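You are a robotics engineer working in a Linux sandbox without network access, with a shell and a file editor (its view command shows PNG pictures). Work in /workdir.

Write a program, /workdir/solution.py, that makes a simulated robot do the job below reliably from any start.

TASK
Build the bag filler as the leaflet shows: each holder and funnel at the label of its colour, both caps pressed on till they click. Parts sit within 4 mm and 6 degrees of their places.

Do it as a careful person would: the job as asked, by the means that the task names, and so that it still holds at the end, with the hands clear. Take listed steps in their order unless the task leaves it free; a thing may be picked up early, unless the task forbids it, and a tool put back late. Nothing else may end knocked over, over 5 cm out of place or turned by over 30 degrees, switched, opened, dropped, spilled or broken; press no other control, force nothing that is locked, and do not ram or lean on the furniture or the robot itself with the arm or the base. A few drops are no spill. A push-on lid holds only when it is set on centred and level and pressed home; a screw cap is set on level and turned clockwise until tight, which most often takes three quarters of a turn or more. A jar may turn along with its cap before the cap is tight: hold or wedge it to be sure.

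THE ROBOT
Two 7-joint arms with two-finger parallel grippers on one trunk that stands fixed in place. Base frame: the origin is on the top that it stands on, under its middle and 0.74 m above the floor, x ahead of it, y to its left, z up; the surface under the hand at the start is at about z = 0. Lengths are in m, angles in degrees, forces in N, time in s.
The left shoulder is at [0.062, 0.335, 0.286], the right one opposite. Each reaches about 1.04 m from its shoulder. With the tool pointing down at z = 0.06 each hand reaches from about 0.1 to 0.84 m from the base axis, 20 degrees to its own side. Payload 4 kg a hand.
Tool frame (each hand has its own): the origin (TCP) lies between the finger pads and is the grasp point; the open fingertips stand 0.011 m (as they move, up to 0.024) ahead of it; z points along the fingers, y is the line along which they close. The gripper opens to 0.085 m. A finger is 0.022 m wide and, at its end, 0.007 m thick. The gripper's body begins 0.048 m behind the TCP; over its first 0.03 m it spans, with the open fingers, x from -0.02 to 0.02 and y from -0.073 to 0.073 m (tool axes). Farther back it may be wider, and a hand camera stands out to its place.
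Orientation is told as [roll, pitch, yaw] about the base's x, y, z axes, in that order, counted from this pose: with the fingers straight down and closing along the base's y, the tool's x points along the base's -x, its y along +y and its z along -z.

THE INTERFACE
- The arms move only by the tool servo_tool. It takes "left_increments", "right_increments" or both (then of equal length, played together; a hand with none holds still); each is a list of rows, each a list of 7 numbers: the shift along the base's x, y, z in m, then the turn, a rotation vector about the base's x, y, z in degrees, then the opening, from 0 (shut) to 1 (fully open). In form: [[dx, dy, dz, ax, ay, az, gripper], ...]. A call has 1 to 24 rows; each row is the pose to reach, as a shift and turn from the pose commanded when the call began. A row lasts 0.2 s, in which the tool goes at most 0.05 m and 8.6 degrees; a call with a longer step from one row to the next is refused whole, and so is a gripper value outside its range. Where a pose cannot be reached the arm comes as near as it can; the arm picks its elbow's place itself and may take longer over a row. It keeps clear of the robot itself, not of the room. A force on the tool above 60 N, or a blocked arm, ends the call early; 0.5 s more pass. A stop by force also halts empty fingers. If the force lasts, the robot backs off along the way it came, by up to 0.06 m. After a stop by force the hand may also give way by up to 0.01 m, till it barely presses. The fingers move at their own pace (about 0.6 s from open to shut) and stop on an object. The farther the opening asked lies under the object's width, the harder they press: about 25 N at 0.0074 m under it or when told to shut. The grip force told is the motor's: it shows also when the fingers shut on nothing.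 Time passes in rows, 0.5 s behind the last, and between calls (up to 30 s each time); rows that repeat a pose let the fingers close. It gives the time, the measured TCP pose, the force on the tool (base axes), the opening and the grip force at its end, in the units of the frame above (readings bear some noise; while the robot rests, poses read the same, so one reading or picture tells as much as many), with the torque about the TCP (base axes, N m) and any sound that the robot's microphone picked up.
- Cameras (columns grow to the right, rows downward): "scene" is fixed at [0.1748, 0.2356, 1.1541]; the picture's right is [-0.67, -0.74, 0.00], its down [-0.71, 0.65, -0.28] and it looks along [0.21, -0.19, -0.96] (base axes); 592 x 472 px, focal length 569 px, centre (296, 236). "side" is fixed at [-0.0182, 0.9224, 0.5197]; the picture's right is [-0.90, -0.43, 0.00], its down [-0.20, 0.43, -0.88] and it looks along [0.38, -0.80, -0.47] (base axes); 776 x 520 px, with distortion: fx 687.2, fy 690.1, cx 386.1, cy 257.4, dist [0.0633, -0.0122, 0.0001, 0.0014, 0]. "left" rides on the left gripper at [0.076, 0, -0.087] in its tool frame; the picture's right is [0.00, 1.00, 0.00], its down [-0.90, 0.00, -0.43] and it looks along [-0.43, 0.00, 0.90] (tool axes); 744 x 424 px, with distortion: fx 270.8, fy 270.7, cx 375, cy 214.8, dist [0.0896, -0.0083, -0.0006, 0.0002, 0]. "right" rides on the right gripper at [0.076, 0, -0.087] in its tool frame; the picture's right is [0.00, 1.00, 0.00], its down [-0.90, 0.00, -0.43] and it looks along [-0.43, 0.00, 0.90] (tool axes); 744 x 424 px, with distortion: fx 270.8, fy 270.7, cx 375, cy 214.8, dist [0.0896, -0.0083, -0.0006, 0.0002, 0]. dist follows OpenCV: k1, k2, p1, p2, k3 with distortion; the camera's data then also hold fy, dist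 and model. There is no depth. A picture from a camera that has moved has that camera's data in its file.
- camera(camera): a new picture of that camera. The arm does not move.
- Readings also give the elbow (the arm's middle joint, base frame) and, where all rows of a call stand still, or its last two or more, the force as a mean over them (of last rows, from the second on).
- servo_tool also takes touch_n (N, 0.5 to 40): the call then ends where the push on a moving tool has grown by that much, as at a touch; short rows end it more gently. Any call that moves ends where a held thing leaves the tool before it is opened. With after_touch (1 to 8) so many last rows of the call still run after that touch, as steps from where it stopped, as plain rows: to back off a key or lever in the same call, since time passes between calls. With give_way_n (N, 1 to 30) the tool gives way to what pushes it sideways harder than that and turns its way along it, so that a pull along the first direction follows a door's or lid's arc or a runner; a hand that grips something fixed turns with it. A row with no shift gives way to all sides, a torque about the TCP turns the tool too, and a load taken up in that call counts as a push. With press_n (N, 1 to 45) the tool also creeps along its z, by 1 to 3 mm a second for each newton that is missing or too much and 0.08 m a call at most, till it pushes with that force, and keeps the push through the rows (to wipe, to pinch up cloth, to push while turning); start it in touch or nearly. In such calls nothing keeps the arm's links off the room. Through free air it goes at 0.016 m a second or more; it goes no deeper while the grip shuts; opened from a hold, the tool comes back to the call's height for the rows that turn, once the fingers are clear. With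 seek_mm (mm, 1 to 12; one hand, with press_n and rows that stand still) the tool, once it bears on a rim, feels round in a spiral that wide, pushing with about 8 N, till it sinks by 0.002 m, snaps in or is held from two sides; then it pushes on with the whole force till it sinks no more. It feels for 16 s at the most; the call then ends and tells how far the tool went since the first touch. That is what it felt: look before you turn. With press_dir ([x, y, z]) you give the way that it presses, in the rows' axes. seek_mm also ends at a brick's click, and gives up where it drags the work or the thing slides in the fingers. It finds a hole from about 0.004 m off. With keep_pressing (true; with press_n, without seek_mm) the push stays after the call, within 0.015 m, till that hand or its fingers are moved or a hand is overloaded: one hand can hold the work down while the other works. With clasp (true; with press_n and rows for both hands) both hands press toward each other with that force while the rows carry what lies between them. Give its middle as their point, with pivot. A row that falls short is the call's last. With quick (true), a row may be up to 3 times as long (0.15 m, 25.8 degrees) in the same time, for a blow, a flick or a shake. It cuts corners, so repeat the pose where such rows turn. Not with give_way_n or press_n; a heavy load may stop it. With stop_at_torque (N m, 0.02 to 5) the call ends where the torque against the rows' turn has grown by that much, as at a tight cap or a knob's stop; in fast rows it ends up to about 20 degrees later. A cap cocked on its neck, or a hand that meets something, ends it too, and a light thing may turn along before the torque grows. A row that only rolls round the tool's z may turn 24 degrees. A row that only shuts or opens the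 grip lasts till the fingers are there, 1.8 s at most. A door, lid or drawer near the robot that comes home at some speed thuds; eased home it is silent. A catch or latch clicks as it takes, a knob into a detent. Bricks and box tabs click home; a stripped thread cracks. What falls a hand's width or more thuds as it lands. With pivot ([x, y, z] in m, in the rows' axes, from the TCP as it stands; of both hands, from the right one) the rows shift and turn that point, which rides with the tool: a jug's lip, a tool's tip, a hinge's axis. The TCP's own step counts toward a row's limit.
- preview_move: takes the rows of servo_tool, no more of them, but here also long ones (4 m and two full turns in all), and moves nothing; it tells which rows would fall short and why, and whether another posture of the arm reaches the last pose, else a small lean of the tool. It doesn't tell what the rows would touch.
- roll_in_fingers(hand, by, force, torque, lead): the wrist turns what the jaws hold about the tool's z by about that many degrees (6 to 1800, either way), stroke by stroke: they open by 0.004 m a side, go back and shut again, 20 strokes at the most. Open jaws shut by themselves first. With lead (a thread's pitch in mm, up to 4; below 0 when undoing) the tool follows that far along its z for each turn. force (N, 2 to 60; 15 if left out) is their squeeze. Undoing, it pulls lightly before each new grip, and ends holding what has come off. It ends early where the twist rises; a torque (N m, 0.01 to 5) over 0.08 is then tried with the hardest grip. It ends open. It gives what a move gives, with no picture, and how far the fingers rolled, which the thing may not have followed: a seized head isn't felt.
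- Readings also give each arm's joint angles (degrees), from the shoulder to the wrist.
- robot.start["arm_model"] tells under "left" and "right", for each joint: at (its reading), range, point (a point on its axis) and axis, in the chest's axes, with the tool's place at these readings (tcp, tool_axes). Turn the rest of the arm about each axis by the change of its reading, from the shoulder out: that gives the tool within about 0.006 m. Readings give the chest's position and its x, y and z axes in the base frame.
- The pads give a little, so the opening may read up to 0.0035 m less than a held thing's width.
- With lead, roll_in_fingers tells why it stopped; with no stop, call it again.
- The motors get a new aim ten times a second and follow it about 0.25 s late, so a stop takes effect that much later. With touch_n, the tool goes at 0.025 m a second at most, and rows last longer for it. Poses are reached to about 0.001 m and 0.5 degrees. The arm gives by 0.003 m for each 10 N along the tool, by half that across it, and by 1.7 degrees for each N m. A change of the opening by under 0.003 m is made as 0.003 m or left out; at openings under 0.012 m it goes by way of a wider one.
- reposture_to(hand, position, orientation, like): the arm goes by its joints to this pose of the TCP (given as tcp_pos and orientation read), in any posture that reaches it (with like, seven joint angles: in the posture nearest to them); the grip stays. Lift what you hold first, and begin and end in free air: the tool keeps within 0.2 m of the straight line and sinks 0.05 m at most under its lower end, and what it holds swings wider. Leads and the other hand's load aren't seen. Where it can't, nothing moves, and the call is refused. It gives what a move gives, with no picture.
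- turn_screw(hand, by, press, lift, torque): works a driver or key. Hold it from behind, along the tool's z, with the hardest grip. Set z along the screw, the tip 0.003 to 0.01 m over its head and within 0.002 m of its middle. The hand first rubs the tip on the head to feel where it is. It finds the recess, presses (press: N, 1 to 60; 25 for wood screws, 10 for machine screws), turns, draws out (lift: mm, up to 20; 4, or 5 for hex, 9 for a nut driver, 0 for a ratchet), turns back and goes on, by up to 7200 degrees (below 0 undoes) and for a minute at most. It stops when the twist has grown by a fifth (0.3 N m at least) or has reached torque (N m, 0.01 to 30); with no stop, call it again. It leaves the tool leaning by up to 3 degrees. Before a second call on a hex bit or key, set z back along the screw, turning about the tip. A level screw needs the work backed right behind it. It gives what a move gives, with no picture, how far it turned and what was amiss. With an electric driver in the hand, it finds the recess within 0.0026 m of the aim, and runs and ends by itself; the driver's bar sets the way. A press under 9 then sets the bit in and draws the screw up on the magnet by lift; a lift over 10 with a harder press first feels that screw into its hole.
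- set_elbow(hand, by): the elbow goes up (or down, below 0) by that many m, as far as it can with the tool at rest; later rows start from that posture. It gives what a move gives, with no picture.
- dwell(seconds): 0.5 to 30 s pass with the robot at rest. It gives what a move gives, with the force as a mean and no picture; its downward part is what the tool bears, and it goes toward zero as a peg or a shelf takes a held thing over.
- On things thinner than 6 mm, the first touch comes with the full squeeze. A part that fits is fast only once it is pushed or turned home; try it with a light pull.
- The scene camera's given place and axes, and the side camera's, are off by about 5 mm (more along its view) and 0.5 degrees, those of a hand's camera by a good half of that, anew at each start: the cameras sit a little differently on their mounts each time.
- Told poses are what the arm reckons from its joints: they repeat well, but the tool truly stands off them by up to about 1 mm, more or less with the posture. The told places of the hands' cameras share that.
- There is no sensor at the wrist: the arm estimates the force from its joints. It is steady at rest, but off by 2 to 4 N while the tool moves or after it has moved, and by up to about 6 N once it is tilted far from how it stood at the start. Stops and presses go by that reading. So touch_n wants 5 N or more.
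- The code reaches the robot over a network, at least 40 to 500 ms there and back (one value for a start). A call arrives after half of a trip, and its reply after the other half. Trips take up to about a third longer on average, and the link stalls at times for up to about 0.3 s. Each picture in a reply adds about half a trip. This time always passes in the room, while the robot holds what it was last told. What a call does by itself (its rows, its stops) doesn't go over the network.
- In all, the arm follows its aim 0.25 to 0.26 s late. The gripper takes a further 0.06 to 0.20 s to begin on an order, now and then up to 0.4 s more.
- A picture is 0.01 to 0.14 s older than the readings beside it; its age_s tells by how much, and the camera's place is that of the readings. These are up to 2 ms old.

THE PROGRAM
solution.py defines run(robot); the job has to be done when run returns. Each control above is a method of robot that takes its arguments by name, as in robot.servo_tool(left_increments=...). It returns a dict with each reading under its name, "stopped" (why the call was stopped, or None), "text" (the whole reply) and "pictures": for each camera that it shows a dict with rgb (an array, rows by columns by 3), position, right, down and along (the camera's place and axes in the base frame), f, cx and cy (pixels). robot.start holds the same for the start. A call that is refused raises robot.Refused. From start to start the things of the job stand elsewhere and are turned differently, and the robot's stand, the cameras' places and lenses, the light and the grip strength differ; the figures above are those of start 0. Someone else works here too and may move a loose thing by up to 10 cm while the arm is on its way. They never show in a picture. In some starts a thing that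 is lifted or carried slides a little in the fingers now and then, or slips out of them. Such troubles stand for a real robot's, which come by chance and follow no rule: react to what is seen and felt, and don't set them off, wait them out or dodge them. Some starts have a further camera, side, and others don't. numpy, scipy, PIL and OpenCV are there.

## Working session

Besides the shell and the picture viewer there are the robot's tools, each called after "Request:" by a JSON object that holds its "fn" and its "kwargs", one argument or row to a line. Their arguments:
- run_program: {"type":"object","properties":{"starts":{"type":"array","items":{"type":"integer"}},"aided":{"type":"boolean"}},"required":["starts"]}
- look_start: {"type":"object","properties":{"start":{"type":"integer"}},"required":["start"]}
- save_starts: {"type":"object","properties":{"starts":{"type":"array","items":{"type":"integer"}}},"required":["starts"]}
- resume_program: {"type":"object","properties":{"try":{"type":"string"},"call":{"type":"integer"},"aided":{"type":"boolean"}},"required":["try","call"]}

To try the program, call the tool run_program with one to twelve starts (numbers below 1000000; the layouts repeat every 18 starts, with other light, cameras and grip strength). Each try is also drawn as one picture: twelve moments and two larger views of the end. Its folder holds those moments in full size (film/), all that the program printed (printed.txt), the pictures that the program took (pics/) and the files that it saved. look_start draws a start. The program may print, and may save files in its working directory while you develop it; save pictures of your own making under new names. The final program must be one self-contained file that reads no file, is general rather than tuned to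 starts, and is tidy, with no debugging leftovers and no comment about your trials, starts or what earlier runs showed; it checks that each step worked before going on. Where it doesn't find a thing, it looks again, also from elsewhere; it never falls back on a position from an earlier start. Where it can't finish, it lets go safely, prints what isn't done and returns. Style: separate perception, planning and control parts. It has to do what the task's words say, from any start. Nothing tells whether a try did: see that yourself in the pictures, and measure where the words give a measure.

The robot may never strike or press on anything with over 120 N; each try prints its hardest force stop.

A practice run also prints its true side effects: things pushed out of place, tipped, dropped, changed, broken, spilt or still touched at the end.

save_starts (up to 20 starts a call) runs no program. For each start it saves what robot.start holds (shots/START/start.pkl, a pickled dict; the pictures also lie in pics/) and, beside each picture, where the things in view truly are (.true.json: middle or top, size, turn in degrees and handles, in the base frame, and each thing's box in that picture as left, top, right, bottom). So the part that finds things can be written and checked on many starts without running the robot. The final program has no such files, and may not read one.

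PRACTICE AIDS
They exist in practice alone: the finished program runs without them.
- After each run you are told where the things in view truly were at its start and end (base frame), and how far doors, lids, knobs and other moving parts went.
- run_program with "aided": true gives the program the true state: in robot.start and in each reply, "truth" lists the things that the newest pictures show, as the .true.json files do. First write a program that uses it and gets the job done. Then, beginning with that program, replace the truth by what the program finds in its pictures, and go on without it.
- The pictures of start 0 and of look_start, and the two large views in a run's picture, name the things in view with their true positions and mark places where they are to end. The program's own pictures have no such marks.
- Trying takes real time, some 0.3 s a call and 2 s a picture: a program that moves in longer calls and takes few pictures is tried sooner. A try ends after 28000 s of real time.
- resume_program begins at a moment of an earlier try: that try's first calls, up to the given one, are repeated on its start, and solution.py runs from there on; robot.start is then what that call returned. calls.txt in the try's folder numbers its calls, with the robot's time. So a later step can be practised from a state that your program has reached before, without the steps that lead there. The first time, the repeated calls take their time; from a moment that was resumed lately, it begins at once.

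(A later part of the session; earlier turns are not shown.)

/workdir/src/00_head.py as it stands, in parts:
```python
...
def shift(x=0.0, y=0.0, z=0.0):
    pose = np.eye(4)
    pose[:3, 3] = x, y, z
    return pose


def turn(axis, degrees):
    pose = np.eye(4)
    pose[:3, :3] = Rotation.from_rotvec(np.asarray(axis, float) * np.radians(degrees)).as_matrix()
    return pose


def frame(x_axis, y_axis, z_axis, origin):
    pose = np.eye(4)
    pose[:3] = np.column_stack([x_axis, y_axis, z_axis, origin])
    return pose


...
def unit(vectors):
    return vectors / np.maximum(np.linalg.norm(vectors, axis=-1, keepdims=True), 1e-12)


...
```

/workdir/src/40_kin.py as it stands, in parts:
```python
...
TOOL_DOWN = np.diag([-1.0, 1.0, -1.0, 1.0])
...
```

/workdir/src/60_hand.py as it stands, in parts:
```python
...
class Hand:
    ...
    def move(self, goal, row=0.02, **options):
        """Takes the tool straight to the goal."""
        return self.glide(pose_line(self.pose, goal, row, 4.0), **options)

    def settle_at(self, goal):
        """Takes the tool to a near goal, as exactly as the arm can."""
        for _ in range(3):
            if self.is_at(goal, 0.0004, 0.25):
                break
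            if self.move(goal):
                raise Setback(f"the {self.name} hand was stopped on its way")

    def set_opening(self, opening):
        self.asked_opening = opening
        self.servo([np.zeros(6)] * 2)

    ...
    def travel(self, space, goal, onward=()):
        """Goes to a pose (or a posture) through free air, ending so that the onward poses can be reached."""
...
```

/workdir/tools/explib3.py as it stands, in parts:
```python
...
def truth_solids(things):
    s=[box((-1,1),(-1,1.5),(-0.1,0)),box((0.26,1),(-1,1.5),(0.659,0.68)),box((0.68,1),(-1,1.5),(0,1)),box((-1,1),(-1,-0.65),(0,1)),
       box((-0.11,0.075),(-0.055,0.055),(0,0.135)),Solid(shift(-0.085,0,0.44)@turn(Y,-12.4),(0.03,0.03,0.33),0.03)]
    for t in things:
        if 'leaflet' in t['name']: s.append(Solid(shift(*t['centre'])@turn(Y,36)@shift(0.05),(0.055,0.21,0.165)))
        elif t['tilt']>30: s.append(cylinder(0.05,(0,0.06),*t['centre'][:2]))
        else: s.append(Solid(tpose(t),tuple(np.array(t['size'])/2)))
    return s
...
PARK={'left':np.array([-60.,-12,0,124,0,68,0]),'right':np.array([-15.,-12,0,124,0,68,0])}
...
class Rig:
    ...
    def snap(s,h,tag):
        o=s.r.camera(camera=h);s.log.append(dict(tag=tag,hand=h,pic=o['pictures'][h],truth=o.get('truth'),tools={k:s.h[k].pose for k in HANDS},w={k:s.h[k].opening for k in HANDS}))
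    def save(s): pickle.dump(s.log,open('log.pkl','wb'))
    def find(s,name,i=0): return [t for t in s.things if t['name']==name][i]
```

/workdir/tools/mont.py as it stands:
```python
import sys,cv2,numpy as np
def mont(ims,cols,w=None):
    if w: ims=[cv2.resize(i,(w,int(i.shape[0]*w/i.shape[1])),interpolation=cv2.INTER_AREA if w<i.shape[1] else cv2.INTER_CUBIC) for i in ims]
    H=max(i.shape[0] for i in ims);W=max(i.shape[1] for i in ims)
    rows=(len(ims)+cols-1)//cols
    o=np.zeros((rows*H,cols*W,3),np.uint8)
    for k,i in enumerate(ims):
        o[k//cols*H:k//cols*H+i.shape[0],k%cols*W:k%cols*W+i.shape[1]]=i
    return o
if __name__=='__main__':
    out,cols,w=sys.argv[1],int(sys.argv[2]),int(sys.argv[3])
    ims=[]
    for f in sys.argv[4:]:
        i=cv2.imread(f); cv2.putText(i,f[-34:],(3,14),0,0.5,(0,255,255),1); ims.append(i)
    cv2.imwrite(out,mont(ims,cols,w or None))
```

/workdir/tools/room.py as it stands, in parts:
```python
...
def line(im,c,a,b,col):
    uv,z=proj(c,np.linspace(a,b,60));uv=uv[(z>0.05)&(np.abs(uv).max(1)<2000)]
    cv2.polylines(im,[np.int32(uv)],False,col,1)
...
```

```bash
cd /workdir; sed -i 's/box((0.26,1),(-1,1.5),(0.659,0.68))/box((0.36,1),(-1,1.5),(0.659,0.68))/' tools/explib3.py
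cat > tools/exp_show.py <<'EOF'
def run(robot):
    g=Rig(robot);cam=robot.start['pictures']['side'];h='left';a=g.h[h]
    al,ri,do=[np.array(cam[k]) for k in ('along','right','down')];do=unit(np.cross(al,ri));al=np.cross(ri,do);ri=unit(ri);al=unit(al)
    def show(t,tag,z,yaws,w,zc,L,d=0.2,wide=0.0):
        g.things.remove(t)
        for yaw in yaws:
            T=shift(*t['centre'][:2],z)@turn(Z,yaw)@TOOL_DOWN;H=shift(z=0.26-z)@T
            if g.travel(h,H,[T]): break
        else: print('FAIL',tag);g.things.append(t);return
        a.set_opening(min(w+0.022,0.085));a.move(T);a.settle_at(T);a.set_opening(0);a.move(H)
        g.load[h]=np.array([(x,0,zz,0.03) for zz in np.linspace(0,L-0.025,3) for x in ((0,) if not wide else np.linspace(-wide,wide,7))])
        g.snap(h,tag+'_held')
        C=np.array(cam['position'])+d*al
        for th,ro in ((0,0),(0,90),(45,90),(45,0)):
            for flip in (0,180):
                S=frame(al,ri,do,C)@turn(Y,-th)@turn(Z,ro+flip)@shift(z=-zc)
                if g.travel(h,S):
                    g.snap('side',f'{tag}_{th}_{ro}');break
            else: print('no',tag,th,ro)
        g.save()
        assert g.travel(h,H,[T])
        a.move(shift(z=0.01)@T);a.move(shift(z=-0.004)@T,touch_n=6);a.set_opening(min(w+0.022,0.085));a.move(H);a.set_opening(0.085);g.load[h]=np.zeros((0,4))
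        g.things.append(t)
    assert g.travel('right',PARK['right'])
    show(g.find('green funnel'),'funnel',0.092,(120,90,150,180),0.059,0.042,0.084)
    show([t for t in g.things if t['name']=='stopper' and t['centre'][1]>-0.25][0],'stopper',0.094,(120,90,150,180),0.018,0.045,0.086)
    show(g.find('yellow bag holder'),'holder',0.065,(94,274),0.036,0.03,0.06)
    show([t for t in g.things if t['name']=='locking cap' and t['centre'][0]>0.25][0],'cap',0.04,(93,183,273),0.023,0.022,0.04,d=0.15)
    show([t for t in g.things if t['name']=='upright' and t['centre'][1]>0.5][0],'upright',0.128,(183,3),0.012,0.055,0.12,d=0.26)
EOF
cat src/00_head.py src/40_kin.py src/60_hand.py tools/explib3.py tools/exp_show.py > solution.py; time python3 tools/mock.py 0 > view/m.txt 2>&1; wc -l view/m.txt; grep -v "^  servo" view/m.txt | cut -c1-200
```

```text
172 view/m.txt
  repos right 0 0.0 [0.2682, -0.3606, 0.2868] [  2 -13   8 121   2  71  23] F [0.0, 0.0, 0.0] 0.0853  
  repos left 0 0.0 [0.3457, -0.067, 0.173] [ 39  49 -37  68  27  89  44] F [0.0, 0.0, 0.0] 0.0853  
MOCK snap left
  repos left 0 0.0 [0.4803, 0.1264, 0.2461] [48 38 14 73 16 89 19] F [0.0, 0.0, 0.0] 0.0853  
  repos left 0 0.0 [0.3203, 0.3871, 0.2853] [ 54  25  55 105  12  86  38] F [0.0, 0.0, 0.0] 0.0853  
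MOCK snap side
  repos left 0 0.0 [0.0662, 0.7449, 0.4624] [ 13 -18  65  89  41  85 -54] F [0.0, 0.0, 0.0] 0.0853  
MOCK snap side
  repos left 0 0.0 [0.4446, 0.6904, 0.3025] [ 23  26  76 105 -17  36 -96] F [0.0, 0.0, 0.0] 0.0853  
MOCK snap side
MOCK snap side
  repos left 0 0.0 [0.5745, 0.2965, 0.2922] [ 63  50 105 100 -59  72 -60] F [0.0, 0.0, 0.0] 0.0853  
MOCK snap left
  repos left 0 0.0 [0.3119, 0.6308, 0.3402] [ 30  60 116 101 -28  74 114] F [0.0, 0.0, 0.0] 0.0853  
  repos left 0 0.0 [0.0497, 0.5045, 0.4515] [ 36  33 142  99   5  98  90] F [0.0, 0.0, 0.0] 0.0853  
  repos left 0 0.0 [0.0655, 0.7355, 0.4627] [ 22  16 122  89  -4  73 160] F [0.0, 0.0, 0.0] 0.0853  
MOCK snap side
  repos left 0 0.0 [0.0653, 0.7367, 0.4667] [ 14  20 122  89 -12  74  72] F [0.0, 0.0, 0.0] 0.0853  
  repos left 0 0.0 [0.0658, 0.7365, 0.4668] [  9  24 122  89 -18  76  12] F [0.0, 0.0, 0.0] 0.0853  
  repos left 0 0.0 [0.0664, 0.7385, 0.4662] [  5  26 123  89 -22  77 -29] F [0.0, 0.0, 0.0] 0.0853  
  repos left 0 0.0 [0.0667, 0.7411, 0.4656] [  2  28 123  89 -25  78 -59] F [0.0, 0.0, 0.0] 0.0853  
  repos left 0 0.0 [0.0669, 0.7442, 0.4647] [  0  30 123  89 -28  79 -86] F [0.0, 0.0, 0.0] 0.0853  
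MOCK snap side
MOCK snap side
MOCK snap side
MOCK snap left
  repos left 0 0.0 [0.3833, 0.4607, 0.2836] [ 61  41 105 110 -22  68 119] F [0.0, 0.0, 0.0] 0.0853  
MOCK snap side
  repos left 0 0.0 [0.0633, 0.7433, 0.4563] [ 19  16 121  91  -7  70  17] F [0.0, 0.0, 0.0] 0.0853  
  repos left 0 0.0 [0.0639, 0.7472, 0.4537] [ 11  21 119  91 -14  71 -63] F [0.0, 0.0, 0.0] 0.0853  
MOCK snap side
MOCK snap side
MOCK snap side
MOCK snap left
MOCK snap side
MOCK snap side
  repos left 0 0.0 [0.1115, 0.4923, 0.2234] [ 39  48 100 132  -4  64 -82] F [0.0, 0.0, 0.0] 0.0853  
  repos left 0 0.0 [0.1575, 0.7356, 0.3146] [ 20  49 121 130 -57  35 -55] F [0.0, 0.0, 0.0] 0.0853  
  repos left 0 0.0 [0.0648, 0.7839, 0.4371] [ 13  49 129 129 -77  24 -44] F [0.0, 0.0, 0.0] 0.0853  
MOCK snap side
MOCK snap side
  repos left 0 0.0 [0.3756, 0.4952, 0.2619] [ 26  57 115 105 -49 101 -31] F [0.0, 0.0, 0.0] 0.0853  
  repos left 0 0.0 [0.4165, 0.518, 0.2604] [ 23  54 107  98 -51  99  55] F [0.0, 0.0, 0.0] 0.0853  
MOCK snap left
MOCK snap side
  repos left 0 0.0 [0.0913, 0.6904, 0.4461] [ 40  20 137  97  -5  71  64] F [0.0, 0.0, 0.0] 0.0853  
  repos left 0 0.0 [0.0914, 0.6904, 0.4461] [ 35  22 135  97  -8  71 -10] F [0.0, 0.0, 0.0] 0.0853  
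  repos left 0 0.0 [0.0916, 0.6913, 0.4456] [ 32  23 134  97 -10  72 -70] F [0.0, 0.0, 0.0] 0.0853  
MOCK snap side
  repos left 0 0.0 [0.0578, 0.6423, 0.3991] [  39   40  129  121   11   51 -128] F [0.0, 0.0, 0.0] 0.0853  
MOCK snap side
MOCK snap side
real	0m8.518s
user	0m8.633s
sys	0m0.048s
```

Request:
{"fn": "run_program", "kwargs": {
  "starts": [0],
  "aided": true
}}

```text
start 0: the program ran to its end; ended at 476 s after 184 calls; force stops 0; side effects: none; picture: runs/008_start0/film.png
truly, at the start (base frame, m): filler base middle [0.311, 0.022, 0.013], turned -154.0 degrees; upright middle [0.429, 0.523, 0.078], turned -87.0 degrees; upright middle [0.433, 0.448, 0.078], turned -87.0 degrees; funnel deck middle [0.369, 0.339, 0.021], turned 3.0 degrees; red bag holder middle [0.178, -0.361, 0.032], turned 162.0 degrees; red funnel middle [0.445, -0.28, 0.05], turned -90.0 degrees; stopper middle [0.371, -0.22, 0.047], turned 149.0 degrees; yellow bag holder middle [0.268, -0.153, 0.034], turned 94.0 degrees; yellow funnel middle [0.474, -0.411, 0.05], turned -32.0 degrees; stopper middle [0.377, -0.401, 0.047], turned 105.0 degrees; green bag holder middle [0.177, -0.281, 0.032], turned -143.0 degrees; green funnel middle [0.46, -0.147, 0.05], turned -177.0 degrees; stopper middle [0.292, -0.382, 0.047], turned 25.0 degrees; locking cap middle [0.181, 0.417, 0.01], turned -152.0 degrees; locking cap middle [0.325, 0.446, 0.018], turned 8.0 degrees; filler leaflet middle [0.62, 0.05, 0.133], turned -90.0 degrees
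truly, at the end (base frame, m): filler base middle [0.311, 0.022, 0.013], turned -154.0 degrees; upright middle [0.429, 0.522, 0.078], turned -87.0 degrees; upright middle [0.433, 0.448, 0.078], turned -87.0 degrees; funnel deck middle [0.369, 0.339, 0.021], turned 3.0 degrees; red bag holder middle [0.178, -0.361, 0.032], turned 162.0 degrees; red funnel middle [0.445, -0.28, 0.05], turned -90.0 degrees; stopper middle [0.371, -0.219, 0.047], turned 149.0 degrees; yellow bag holder middle [0.267, -0.153, 0.034], turned 94.0 degrees; yellow funnel middle [0.474, -0.411, 0.05], turned -32.0 degrees; stopper middle [0.377, -0.401, 0.047], turned 105.0 degrees; green bag holder middle [0.177, -0.281, 0.032], turned -143.0 degrees; green funnel middle [0.46, -0.149, 0.05], turned -176.0 degrees; stopper middle [0.292, -0.382, 0.047], turned 25.0 degrees; locking cap middle [0.181, 0.417, 0.01], turned -152.0 degrees; locking cap middle [0.253, 0.446, 0.018], turned 12.0 degrees; filler frame board middle [0.364, 0.424, 0.011], turned -87.0 degrees
  -5  71  43] F [-1.9, 0.0, -1.7] 0.012  
  servo left 14 3.7 [0.0912, 0.6889, 0.4471] [ 15  33 134  97 -25  78 -15] F [-1.3, -0.5, -0.5] 0.012  
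  repos left 0 1.8 [0.0914, 0.689, 0.4471] [ 34  23 135  97  -9  72 -32] F [-0.5, 0.4, -1.2] 0.012  
  servo left 10 2.9 [0.0909, 0.692, 0.4451] [ 15  32 134  97 -24  77 -73] F [-0.7, 0.6, -0.6] 0.012  
  repos left 0 1.6 [0.0915, 0.6915, 0.4456] [ 28  25 134  97 -13  72 -85] F [-0.3, -0.2, -1.2] 0.012  
  servo left 4 1.6 [0.0915, 0.6926, 0.4449] [ 23  28 133  98 -18  73 -96] F [-1.2, 0.3, -0.9] 0.012  
  servo left 2 1.8 [0.0824, 0.6898, 0.4362] [ 22  32 134 102 -17  69 -98] F [-1.4, -1.0, -0.4] 0.012  
  repos left 0 1.9 [0.0635, 0.6848, 0.4242] [  30   37  133  112   -6   54 -113] F [0.4, -0.2, 0.6] 0.012  
  servo left 7 2.3 [0.0884, 0.6728, 0.4184] [  40   54  135  135  -10   22 -116] F [-1.2, 0.8, -3.1] 0.012  
  repos left 0 2.3 [0.0885, 0.6731, 0.4179] [  45   49  132  135   16   21 -143] F [0.0, 0.6, -2.0] 0.012  
  servo left 2 1.3 [0.1027, 0.6676, 0.414] [  48   51  133  139   15   16 -143] F [0.1, 0.2, -2.4] 0.012  
  servo left 24 6.2 [0.0982, 0.6616, 0.3978] [ 67  32 127 139  64  37 -71] F [1.4, 1.8, -0.6] 0.012  
  servo left 24 5.7 [0.1012, 0.6655, 0.4098] [ 90  18 133 138  75  58  42] F [1.2, 0.5, -2.0] 0.012  
  servo left 4 1.6 [0.1025, 0.6678, 0.4123] [ 92  17 135 139  77  58  54] F [-1.0, 1.3, -2.5] 0.012  
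  repos left 0 2.5 [0.1029, 0.6673, 0.412] [ 61  38 128 139  60  29  76] F [-1.3, -0.4, -3.2] 0.012  
  servo left 2 1.2 [0.103, 0.6686, 0.4121] [ 60  38 127 139  62  28  77] F [0.1, 1.5, -4.1] 0.012  
  servo left 11 3.6 [0.2932, 0.6709, 0.3316] [ 54  16 101 116  23  43  55] F [-1.1, 0.1, -1.5] 0.012  
  repos left 0 2.3 [0.294, 0.6707, 0.3312] [ 83   0 116 116  46  54  32] F [-1.4, 1.5, -1.7] 0.012  
  servo left 10 2.8 [0.4288, 0.5231, 0.2599] [106 -29 113  96  28  74  -1] F [-2.3, 2.3, -0.8] 0.012  
  servo left 8 2.7 [0.4283, 0.5236, 0.1376] [111 -38 122 108  39  56 -10] F [0.6, 1.0, -2.6] 0.012  
  servo left 2 1.7 [0.4296, 0.5227, 0.1274] [112 -39 123 109  41  55 -12] F [-0.5, 2.8, 0.9] 0.012 stopped in row 2 (left hand): the force on the tool changed by as much as was asked; the c 
  servo left 2 1.7 [0.4296, 0.5226, 0.1273] [112 -39 123 109  41  55 -12] F [-0.6, 2.0, 0.5] 0.0341  
  servo left 8 2.4 [0.4284, 0.5229, 0.2605] [105 -30 112  96  29  74  -2] F [0.0, 0.7, -1.4] 0.0341  
  servo left 2 1.7 [0.4285, 0.5228, 0.26] [105 -30 112  96  29  74  -2] F [0.6, 0.1, -1.3] 0.0853
```

```bash
cd /workdir; cat > tools/seelog.py <<'EOF'
import pickle,sys,cv2,numpy as np
from mont import mont
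L=pickle.load(open(sys.argv[1],'rb'));idx=[int(i) for i in sys.argv[4:]] or range(len(L))
ims=[]
for i in idx:
    e=L[i];im=e['pic']['rgb'][...,::-1].copy();cv2.putText(im,f"{i} {e['tag']}",(3,16),0,0.6,(0,255,255),2);ims.append(im)
cv2.imwrite('view/a.png',mont(ims,int(sys.argv[2]),int(sys.argv[3]) or None))
EOF
rm -f view/a.png; python3 tools/seelog.py runs/008_start0/log.pkl 5 390; grep -c . runs/008_start0/printed.txt; grep -v "^  " runs/008_start0/printed.txt | head
```

```text
159
```

View /workdir/view/a.png

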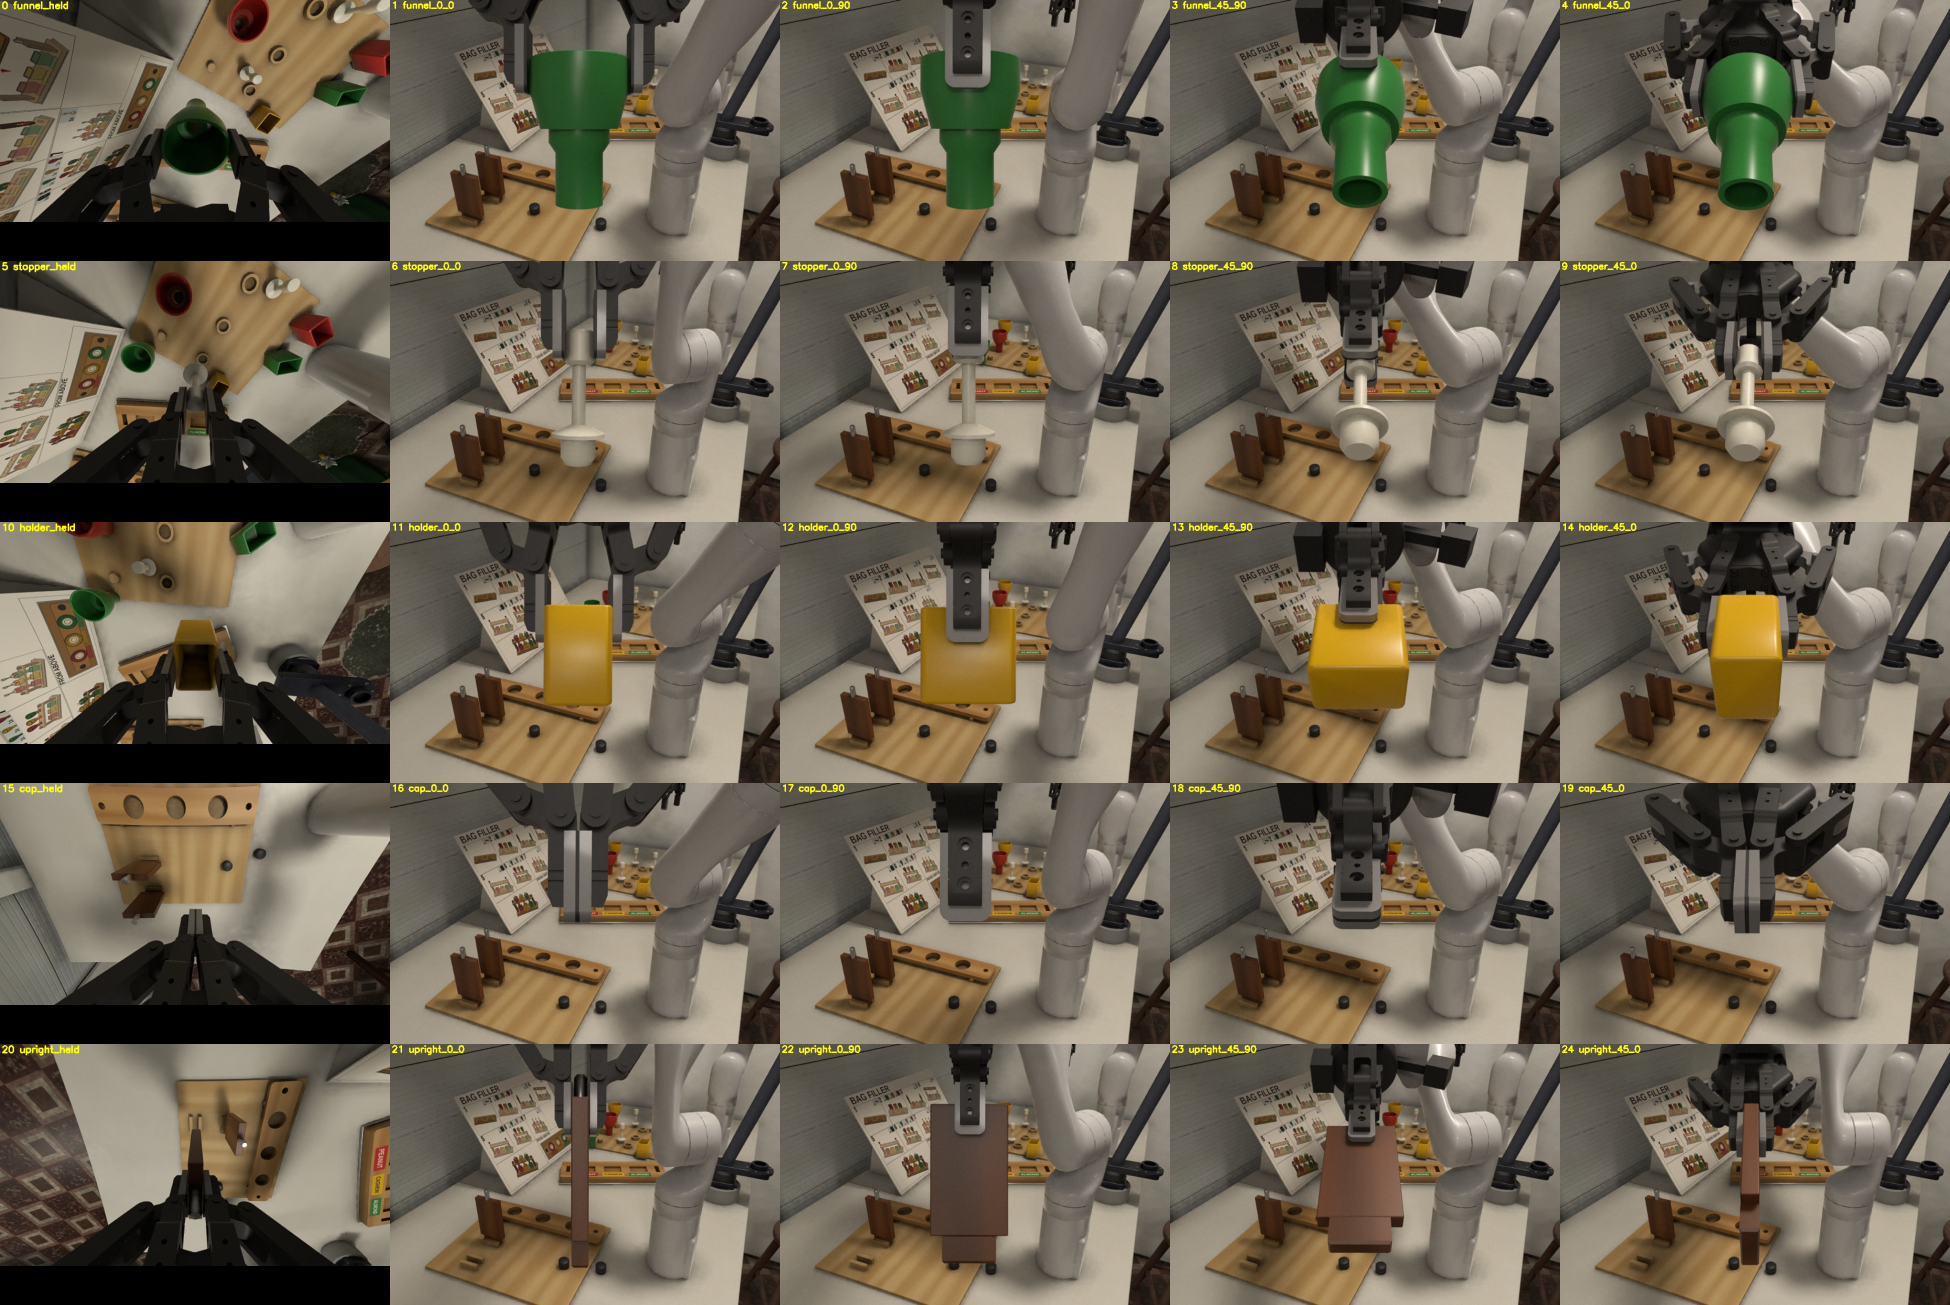

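```bash
cd /workdir; cat > tools/prof.py <<'EOF'
import pickle,sys,cv2,numpy as np
from mont import mont
L=pickle.load(open('runs/008_start0/log.pkl','rb'))
def rect(e,D,span=(0.04,0.06),res=0.000125):
    """orthographic-like resample of the plane at depth D, mm grid"""
    p=e['pic'];xs=np.arange(-span[0],span[0],res);ys=np.arange(-span[1],span[1],res)
    x,y=np.meshgrid(xs/D,ys/D);r2=x*x+y*y;k1,k2,p1,p2,k3=p['dist']
    f=1+k1*r2+k2*r2*r2
    u=(x*f+2*p1*x*y+p2*(r2+2*x*x))*p['f']+p['cx'];v=(y*f+p1*(r2+2*y*y)+2*p2*x*y)*p['fy']+p['cy']
    im=cv2.remap(p['rgb'][...,::-1].copy(),u.astype('f'),v.astype('f'),cv2.INTER_CUBIC)
    for mm in range(-int(span[1]*1000),int(span[1]*1000),5):
        r=int(round((mm/1000+span[1])/res));cv2.line(im,(0,r),(14,r),(0,255,255),1);cv2.putText(im,str(mm),(16,r+4),0,0.4,(0,255,255),1)
    for mm in range(-int(span[0]*1000),int(span[0]*1000),5):
        c=int(round((mm/1000+span[0])/res));cv2.line(im,(c,0),(c,14),(0,255,255),1);cv2.putText(im,str(mm),(c-8,26),0,0.4,(0,255,255),1)
    return im
cv2.imwrite('view/a.png',np.hstack([rect(L[2],0.2),rect(L[6],0.2),rect(L[12],0.2)]))
cv2.imwrite('view/b.png',np.hstack([rect(L[21],0.26,(0.04,0.08),0.000125),rect(L[22],0.26,(0.04,0.08),0.000125)]))
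EOF
rm -f view/a.png view/b.png; python3 tools/prof.py
```

```text
(no output)
```

View /workdir/view/a.png

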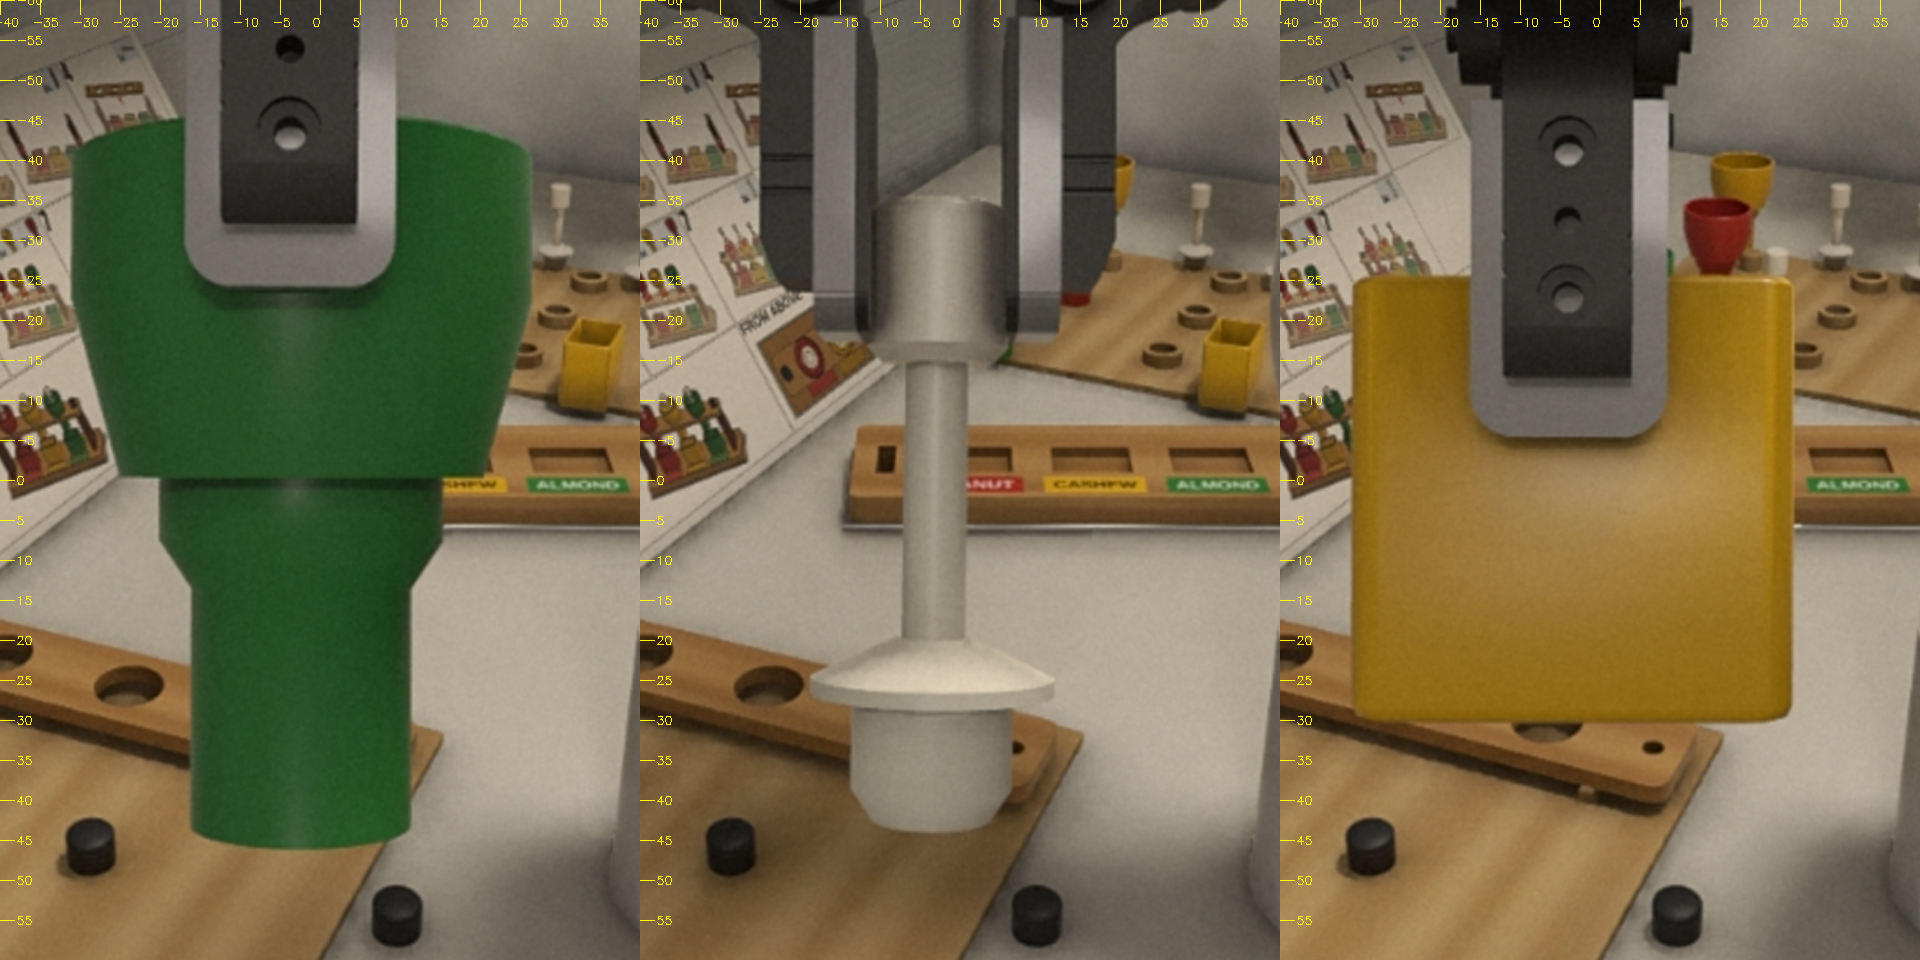

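View /workdir/view/b.png

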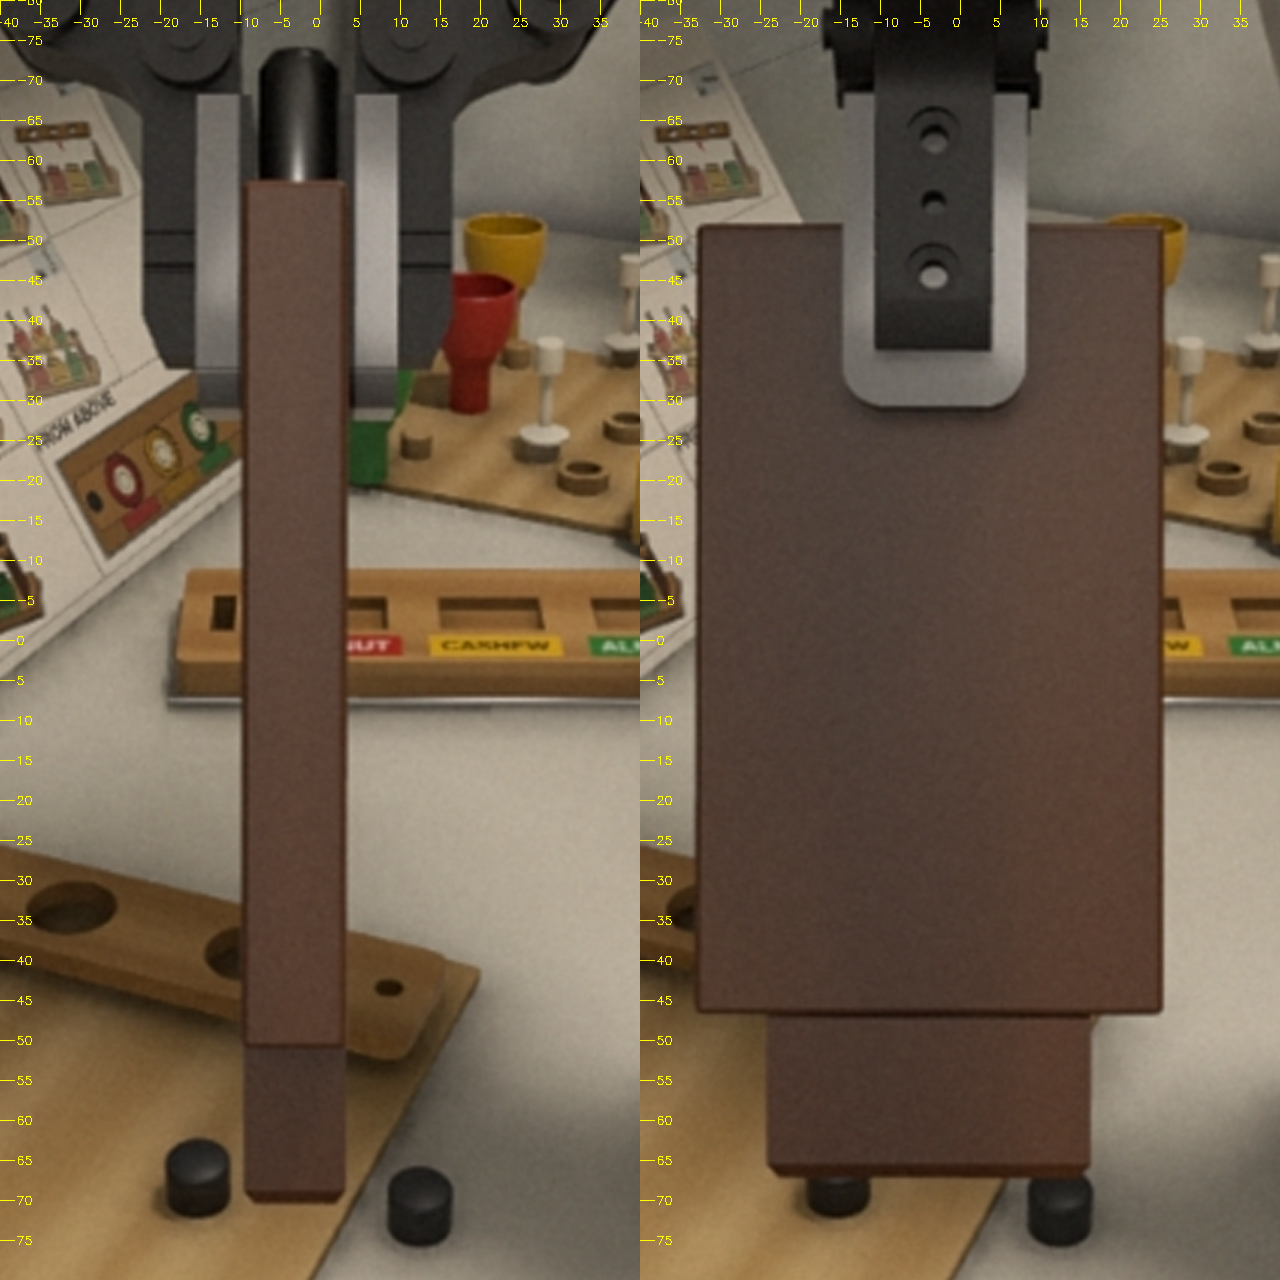

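```bash
cd /workdir; cat > tools/ortho.py <<'EOF'
import pickle,sys,cv2,numpy as np
from mont import mont
def proj(p,P):
    d=P-np.array(p['position']);z=d@np.array(p['along']);x=d@np.array(p['right'])/z;y=d@np.array(p['down'])/z
    r2=x*x+y*y;k1,k2,p1,p2,k3=p.get('dist',[0]*5);f=1+k1*r2+k2*r2*r2
    return (x*f+2*p1*x*y+p2*(r2+2*x*x))*p['f']+p['cx'],(y*f+p1*(r2+2*y*y)+2*p2*x*y)*p.get('fy',p['f'])+p['cy']
def ortho(p,c,yaw,z,span,res):
    xs=np.arange(-span[0],span[0],res);ys=-np.arange(-span[1],span[1],res);x,y=np.meshgrid(xs,ys);a=np.radians(yaw)
    P=np.stack([c[0]+x*np.cos(a)-y*np.sin(a),c[1]+x*np.sin(a)+y*np.cos(a),x*0+z],-1)
    u,v=proj(p,P);im=cv2.remap(p['rgb'][...,::-1].copy(),u.astype('f'),v.astype('f'),cv2.INTER_CUBIC)
    for mm in range(-int(span[1]*100)*10,int(span[1]*1000),10):
        r=int(round((-mm/1000+span[1])/res));cv2.line(im,(0,r),(10,r),(0,255,255),1);cv2.putText(im,str(mm),(12,r+4),0,0.4,(0,255,255),1)
    for mm in range(-int(span[0]*100)*10,int(span[0]*1000),10):
        c=int(round((mm/1000+span[0])/res));cv2.line(im,(c,0),(c,10),(0,255,255),1);cv2.putText(im,str(mm),(c-12,22),0,0.35,(0,255,255),1)
    return im
if __name__=='__main__':
    L=pickle.load(open('runs/004_start0/log.pkl','rb'))
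    for i,e in enumerate(L): print(i,e['tag'],e['hand'],np.round(e['pic']['position'],3),np.round(e['pic']['along'],2))
    cv2.imwrite('view/a.png',np.vstack([ortho(L[i]['pic'],(0.311,0.022),-154,0.026,(0.18,0.065),0.0002) for i in map(int,sys.argv[1:])]))
EOF
rm -f view/a.png; python3 tools/ortho.py 0 3 | head -28
```

```text
0 base left [0.256 0.002 0.238] [ 0.4   0.15 -0.9 ]
1 base left [ 0.292 -0.029  0.219] [ 0.15  0.41 -0.9 ]
2 base left [0.318 0.008 0.196] [-0.13  0.23 -0.96]
3 base left [0.365 0.022 0.219] [-0.43  0.   -0.9 ]
4 base left [0.347 0.086 0.18 ] [-0.29 -0.5  -0.81]
5 base left [0.284 0.069 0.219] [ 0.22 -0.38 -0.9 ]
6 base left [0.382 0.048 0.297] [-0.41 -0.15 -0.9 ]
7 base left [0.266 0.144 0.178] [ 0.26 -0.73 -0.64]
8 deck left [0.369 0.393 0.214] [-0.   -0.43 -0.9 ]
9 deck left [0.422 0.34  0.214] [-0.43 -0.   -0.9 ]
10 deck left [0.368 0.286 0.214] [ 0.    0.43 -0.9 ]
11 deck left [0.368 0.196 0.161] [ 0.    0.82 -0.57]
12 deck left [0.319 0.321 0.214] [ 0.4   0.15 -0.9 ]
13 upright left [0.429 0.638 0.242] [-0.   -0.71 -0.7 ]
14 upright left [0.429 0.677 0.149] [-0.   -0.97 -0.25]
15 upright left [0.563 0.572 0.219] [-0.78 -0.28 -0.56]
16 upright left [0.295 0.6   0.206] [ 0.75 -0.44 -0.49]
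17 upright left [0.482 0.523 0.271] [-0.43 -0.   -0.9 ]
18 upright left [0.472 0.448 0.259] [-0.29  0.5  -0.81]
19 pin left [0.429 0.641 0.188] [-0.   -0.97 -0.25]
20 pin left [0.516 0.555 0.225] [-0.77 -0.28 -0.57]
21 cap left [0.249 0.489 0.14 ] [ 0.62 -0.35 -0.7 ]
22 base right [0.255 0.002 0.238] [ 0.41  0.15 -0.9 ]
23 base right [ 0.293 -0.028  0.219] [ 0.15  0.4  -0.9 ]
24 base right [0.319 0.008 0.196] [-0.13  0.23 -0.96]
25 base right [0.365 0.022 0.219] [-0.43 -0.   -0.9 ]
26 base right [0.348 0.085 0.179] [-0.29 -0.5  -0.81]
27 base right [0.285 0.068 0.219] [ 0.21 -0.37 -0.9 ]
```

View /workdir/view/a.png

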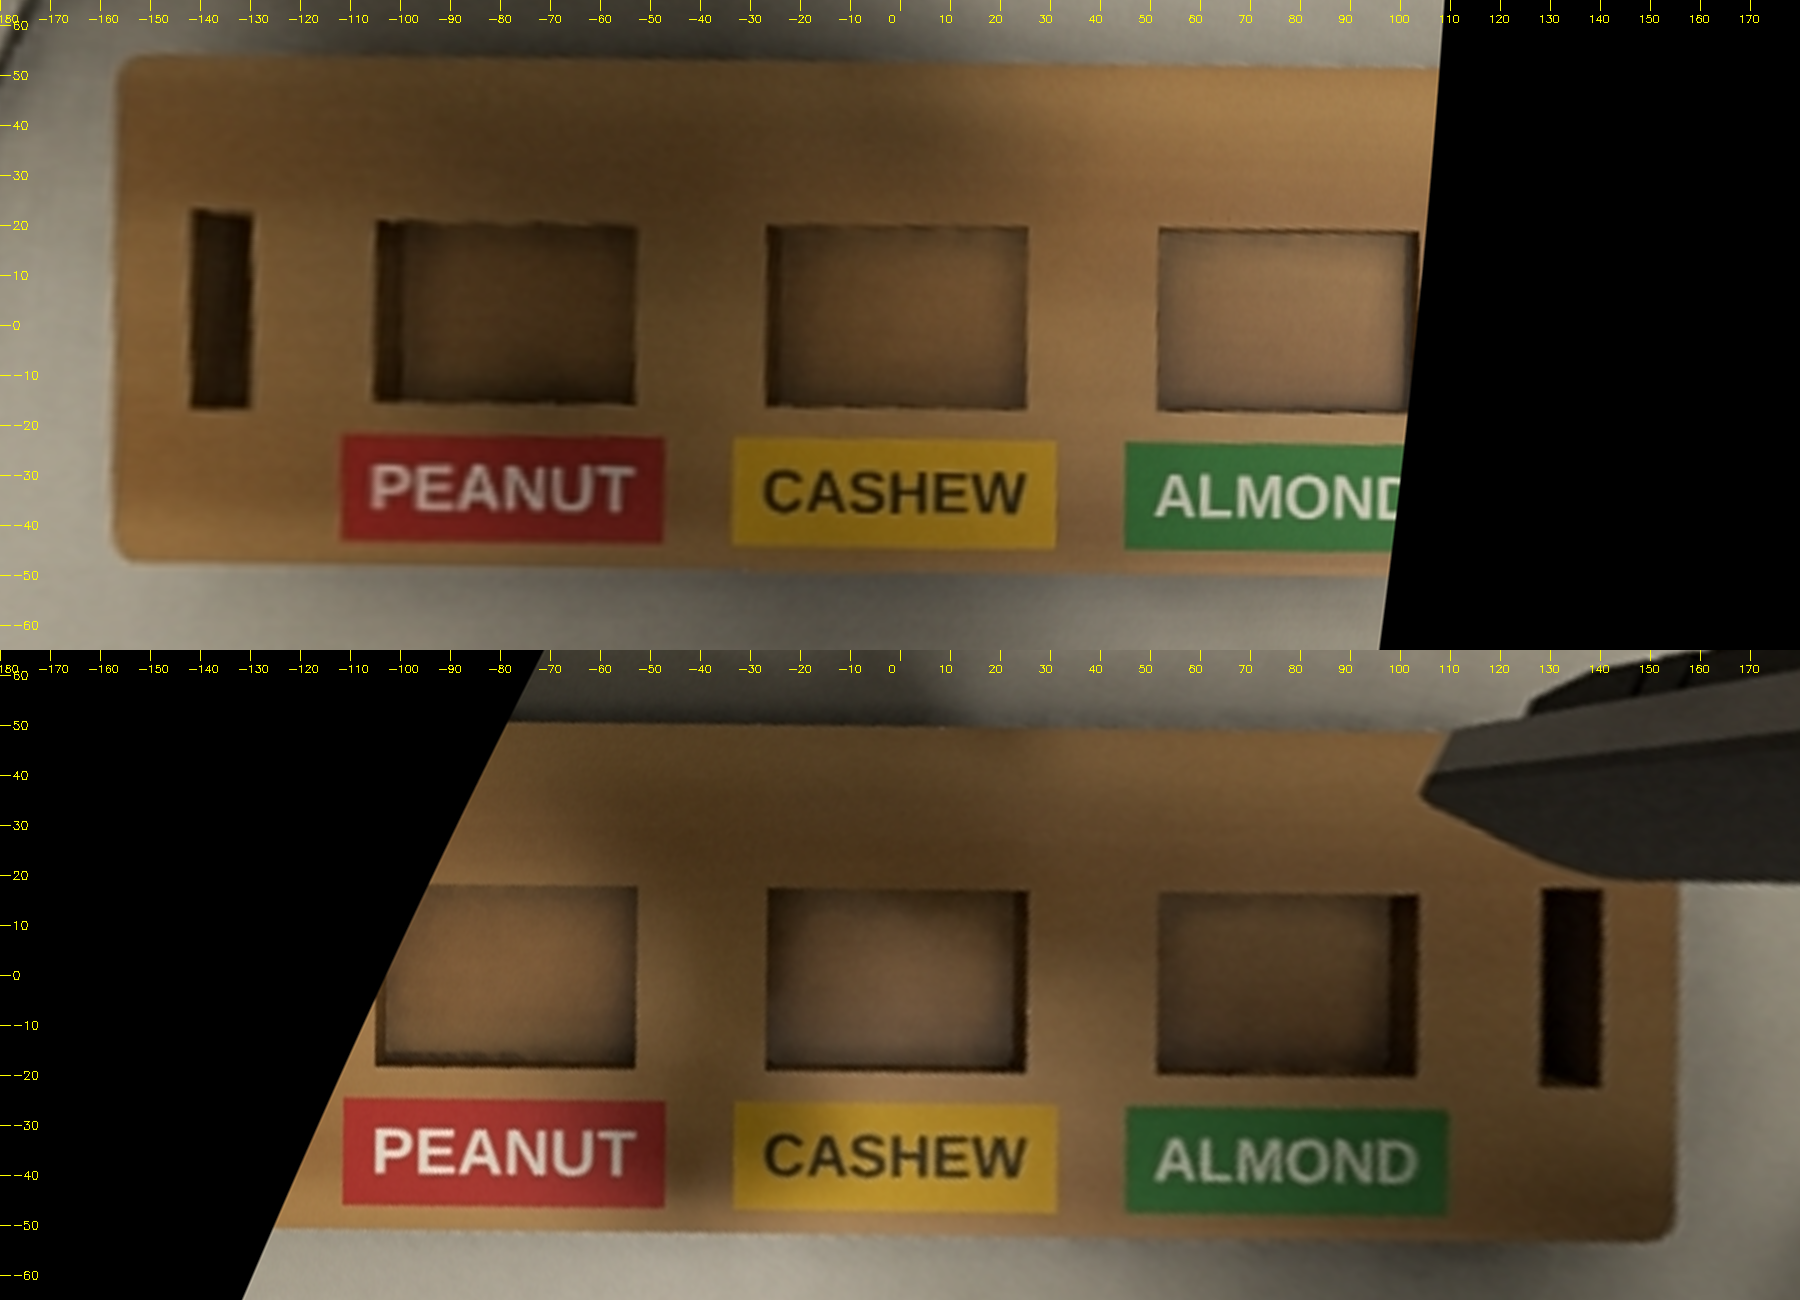

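```bash
cd /workdir; rm -f view/a.png; python3 tools/mont.py view/a.png 4 480 $(for s in $(seq 0 17); do echo shots/$s/pics/000_right.png; done)
```

```text
(no output)
```

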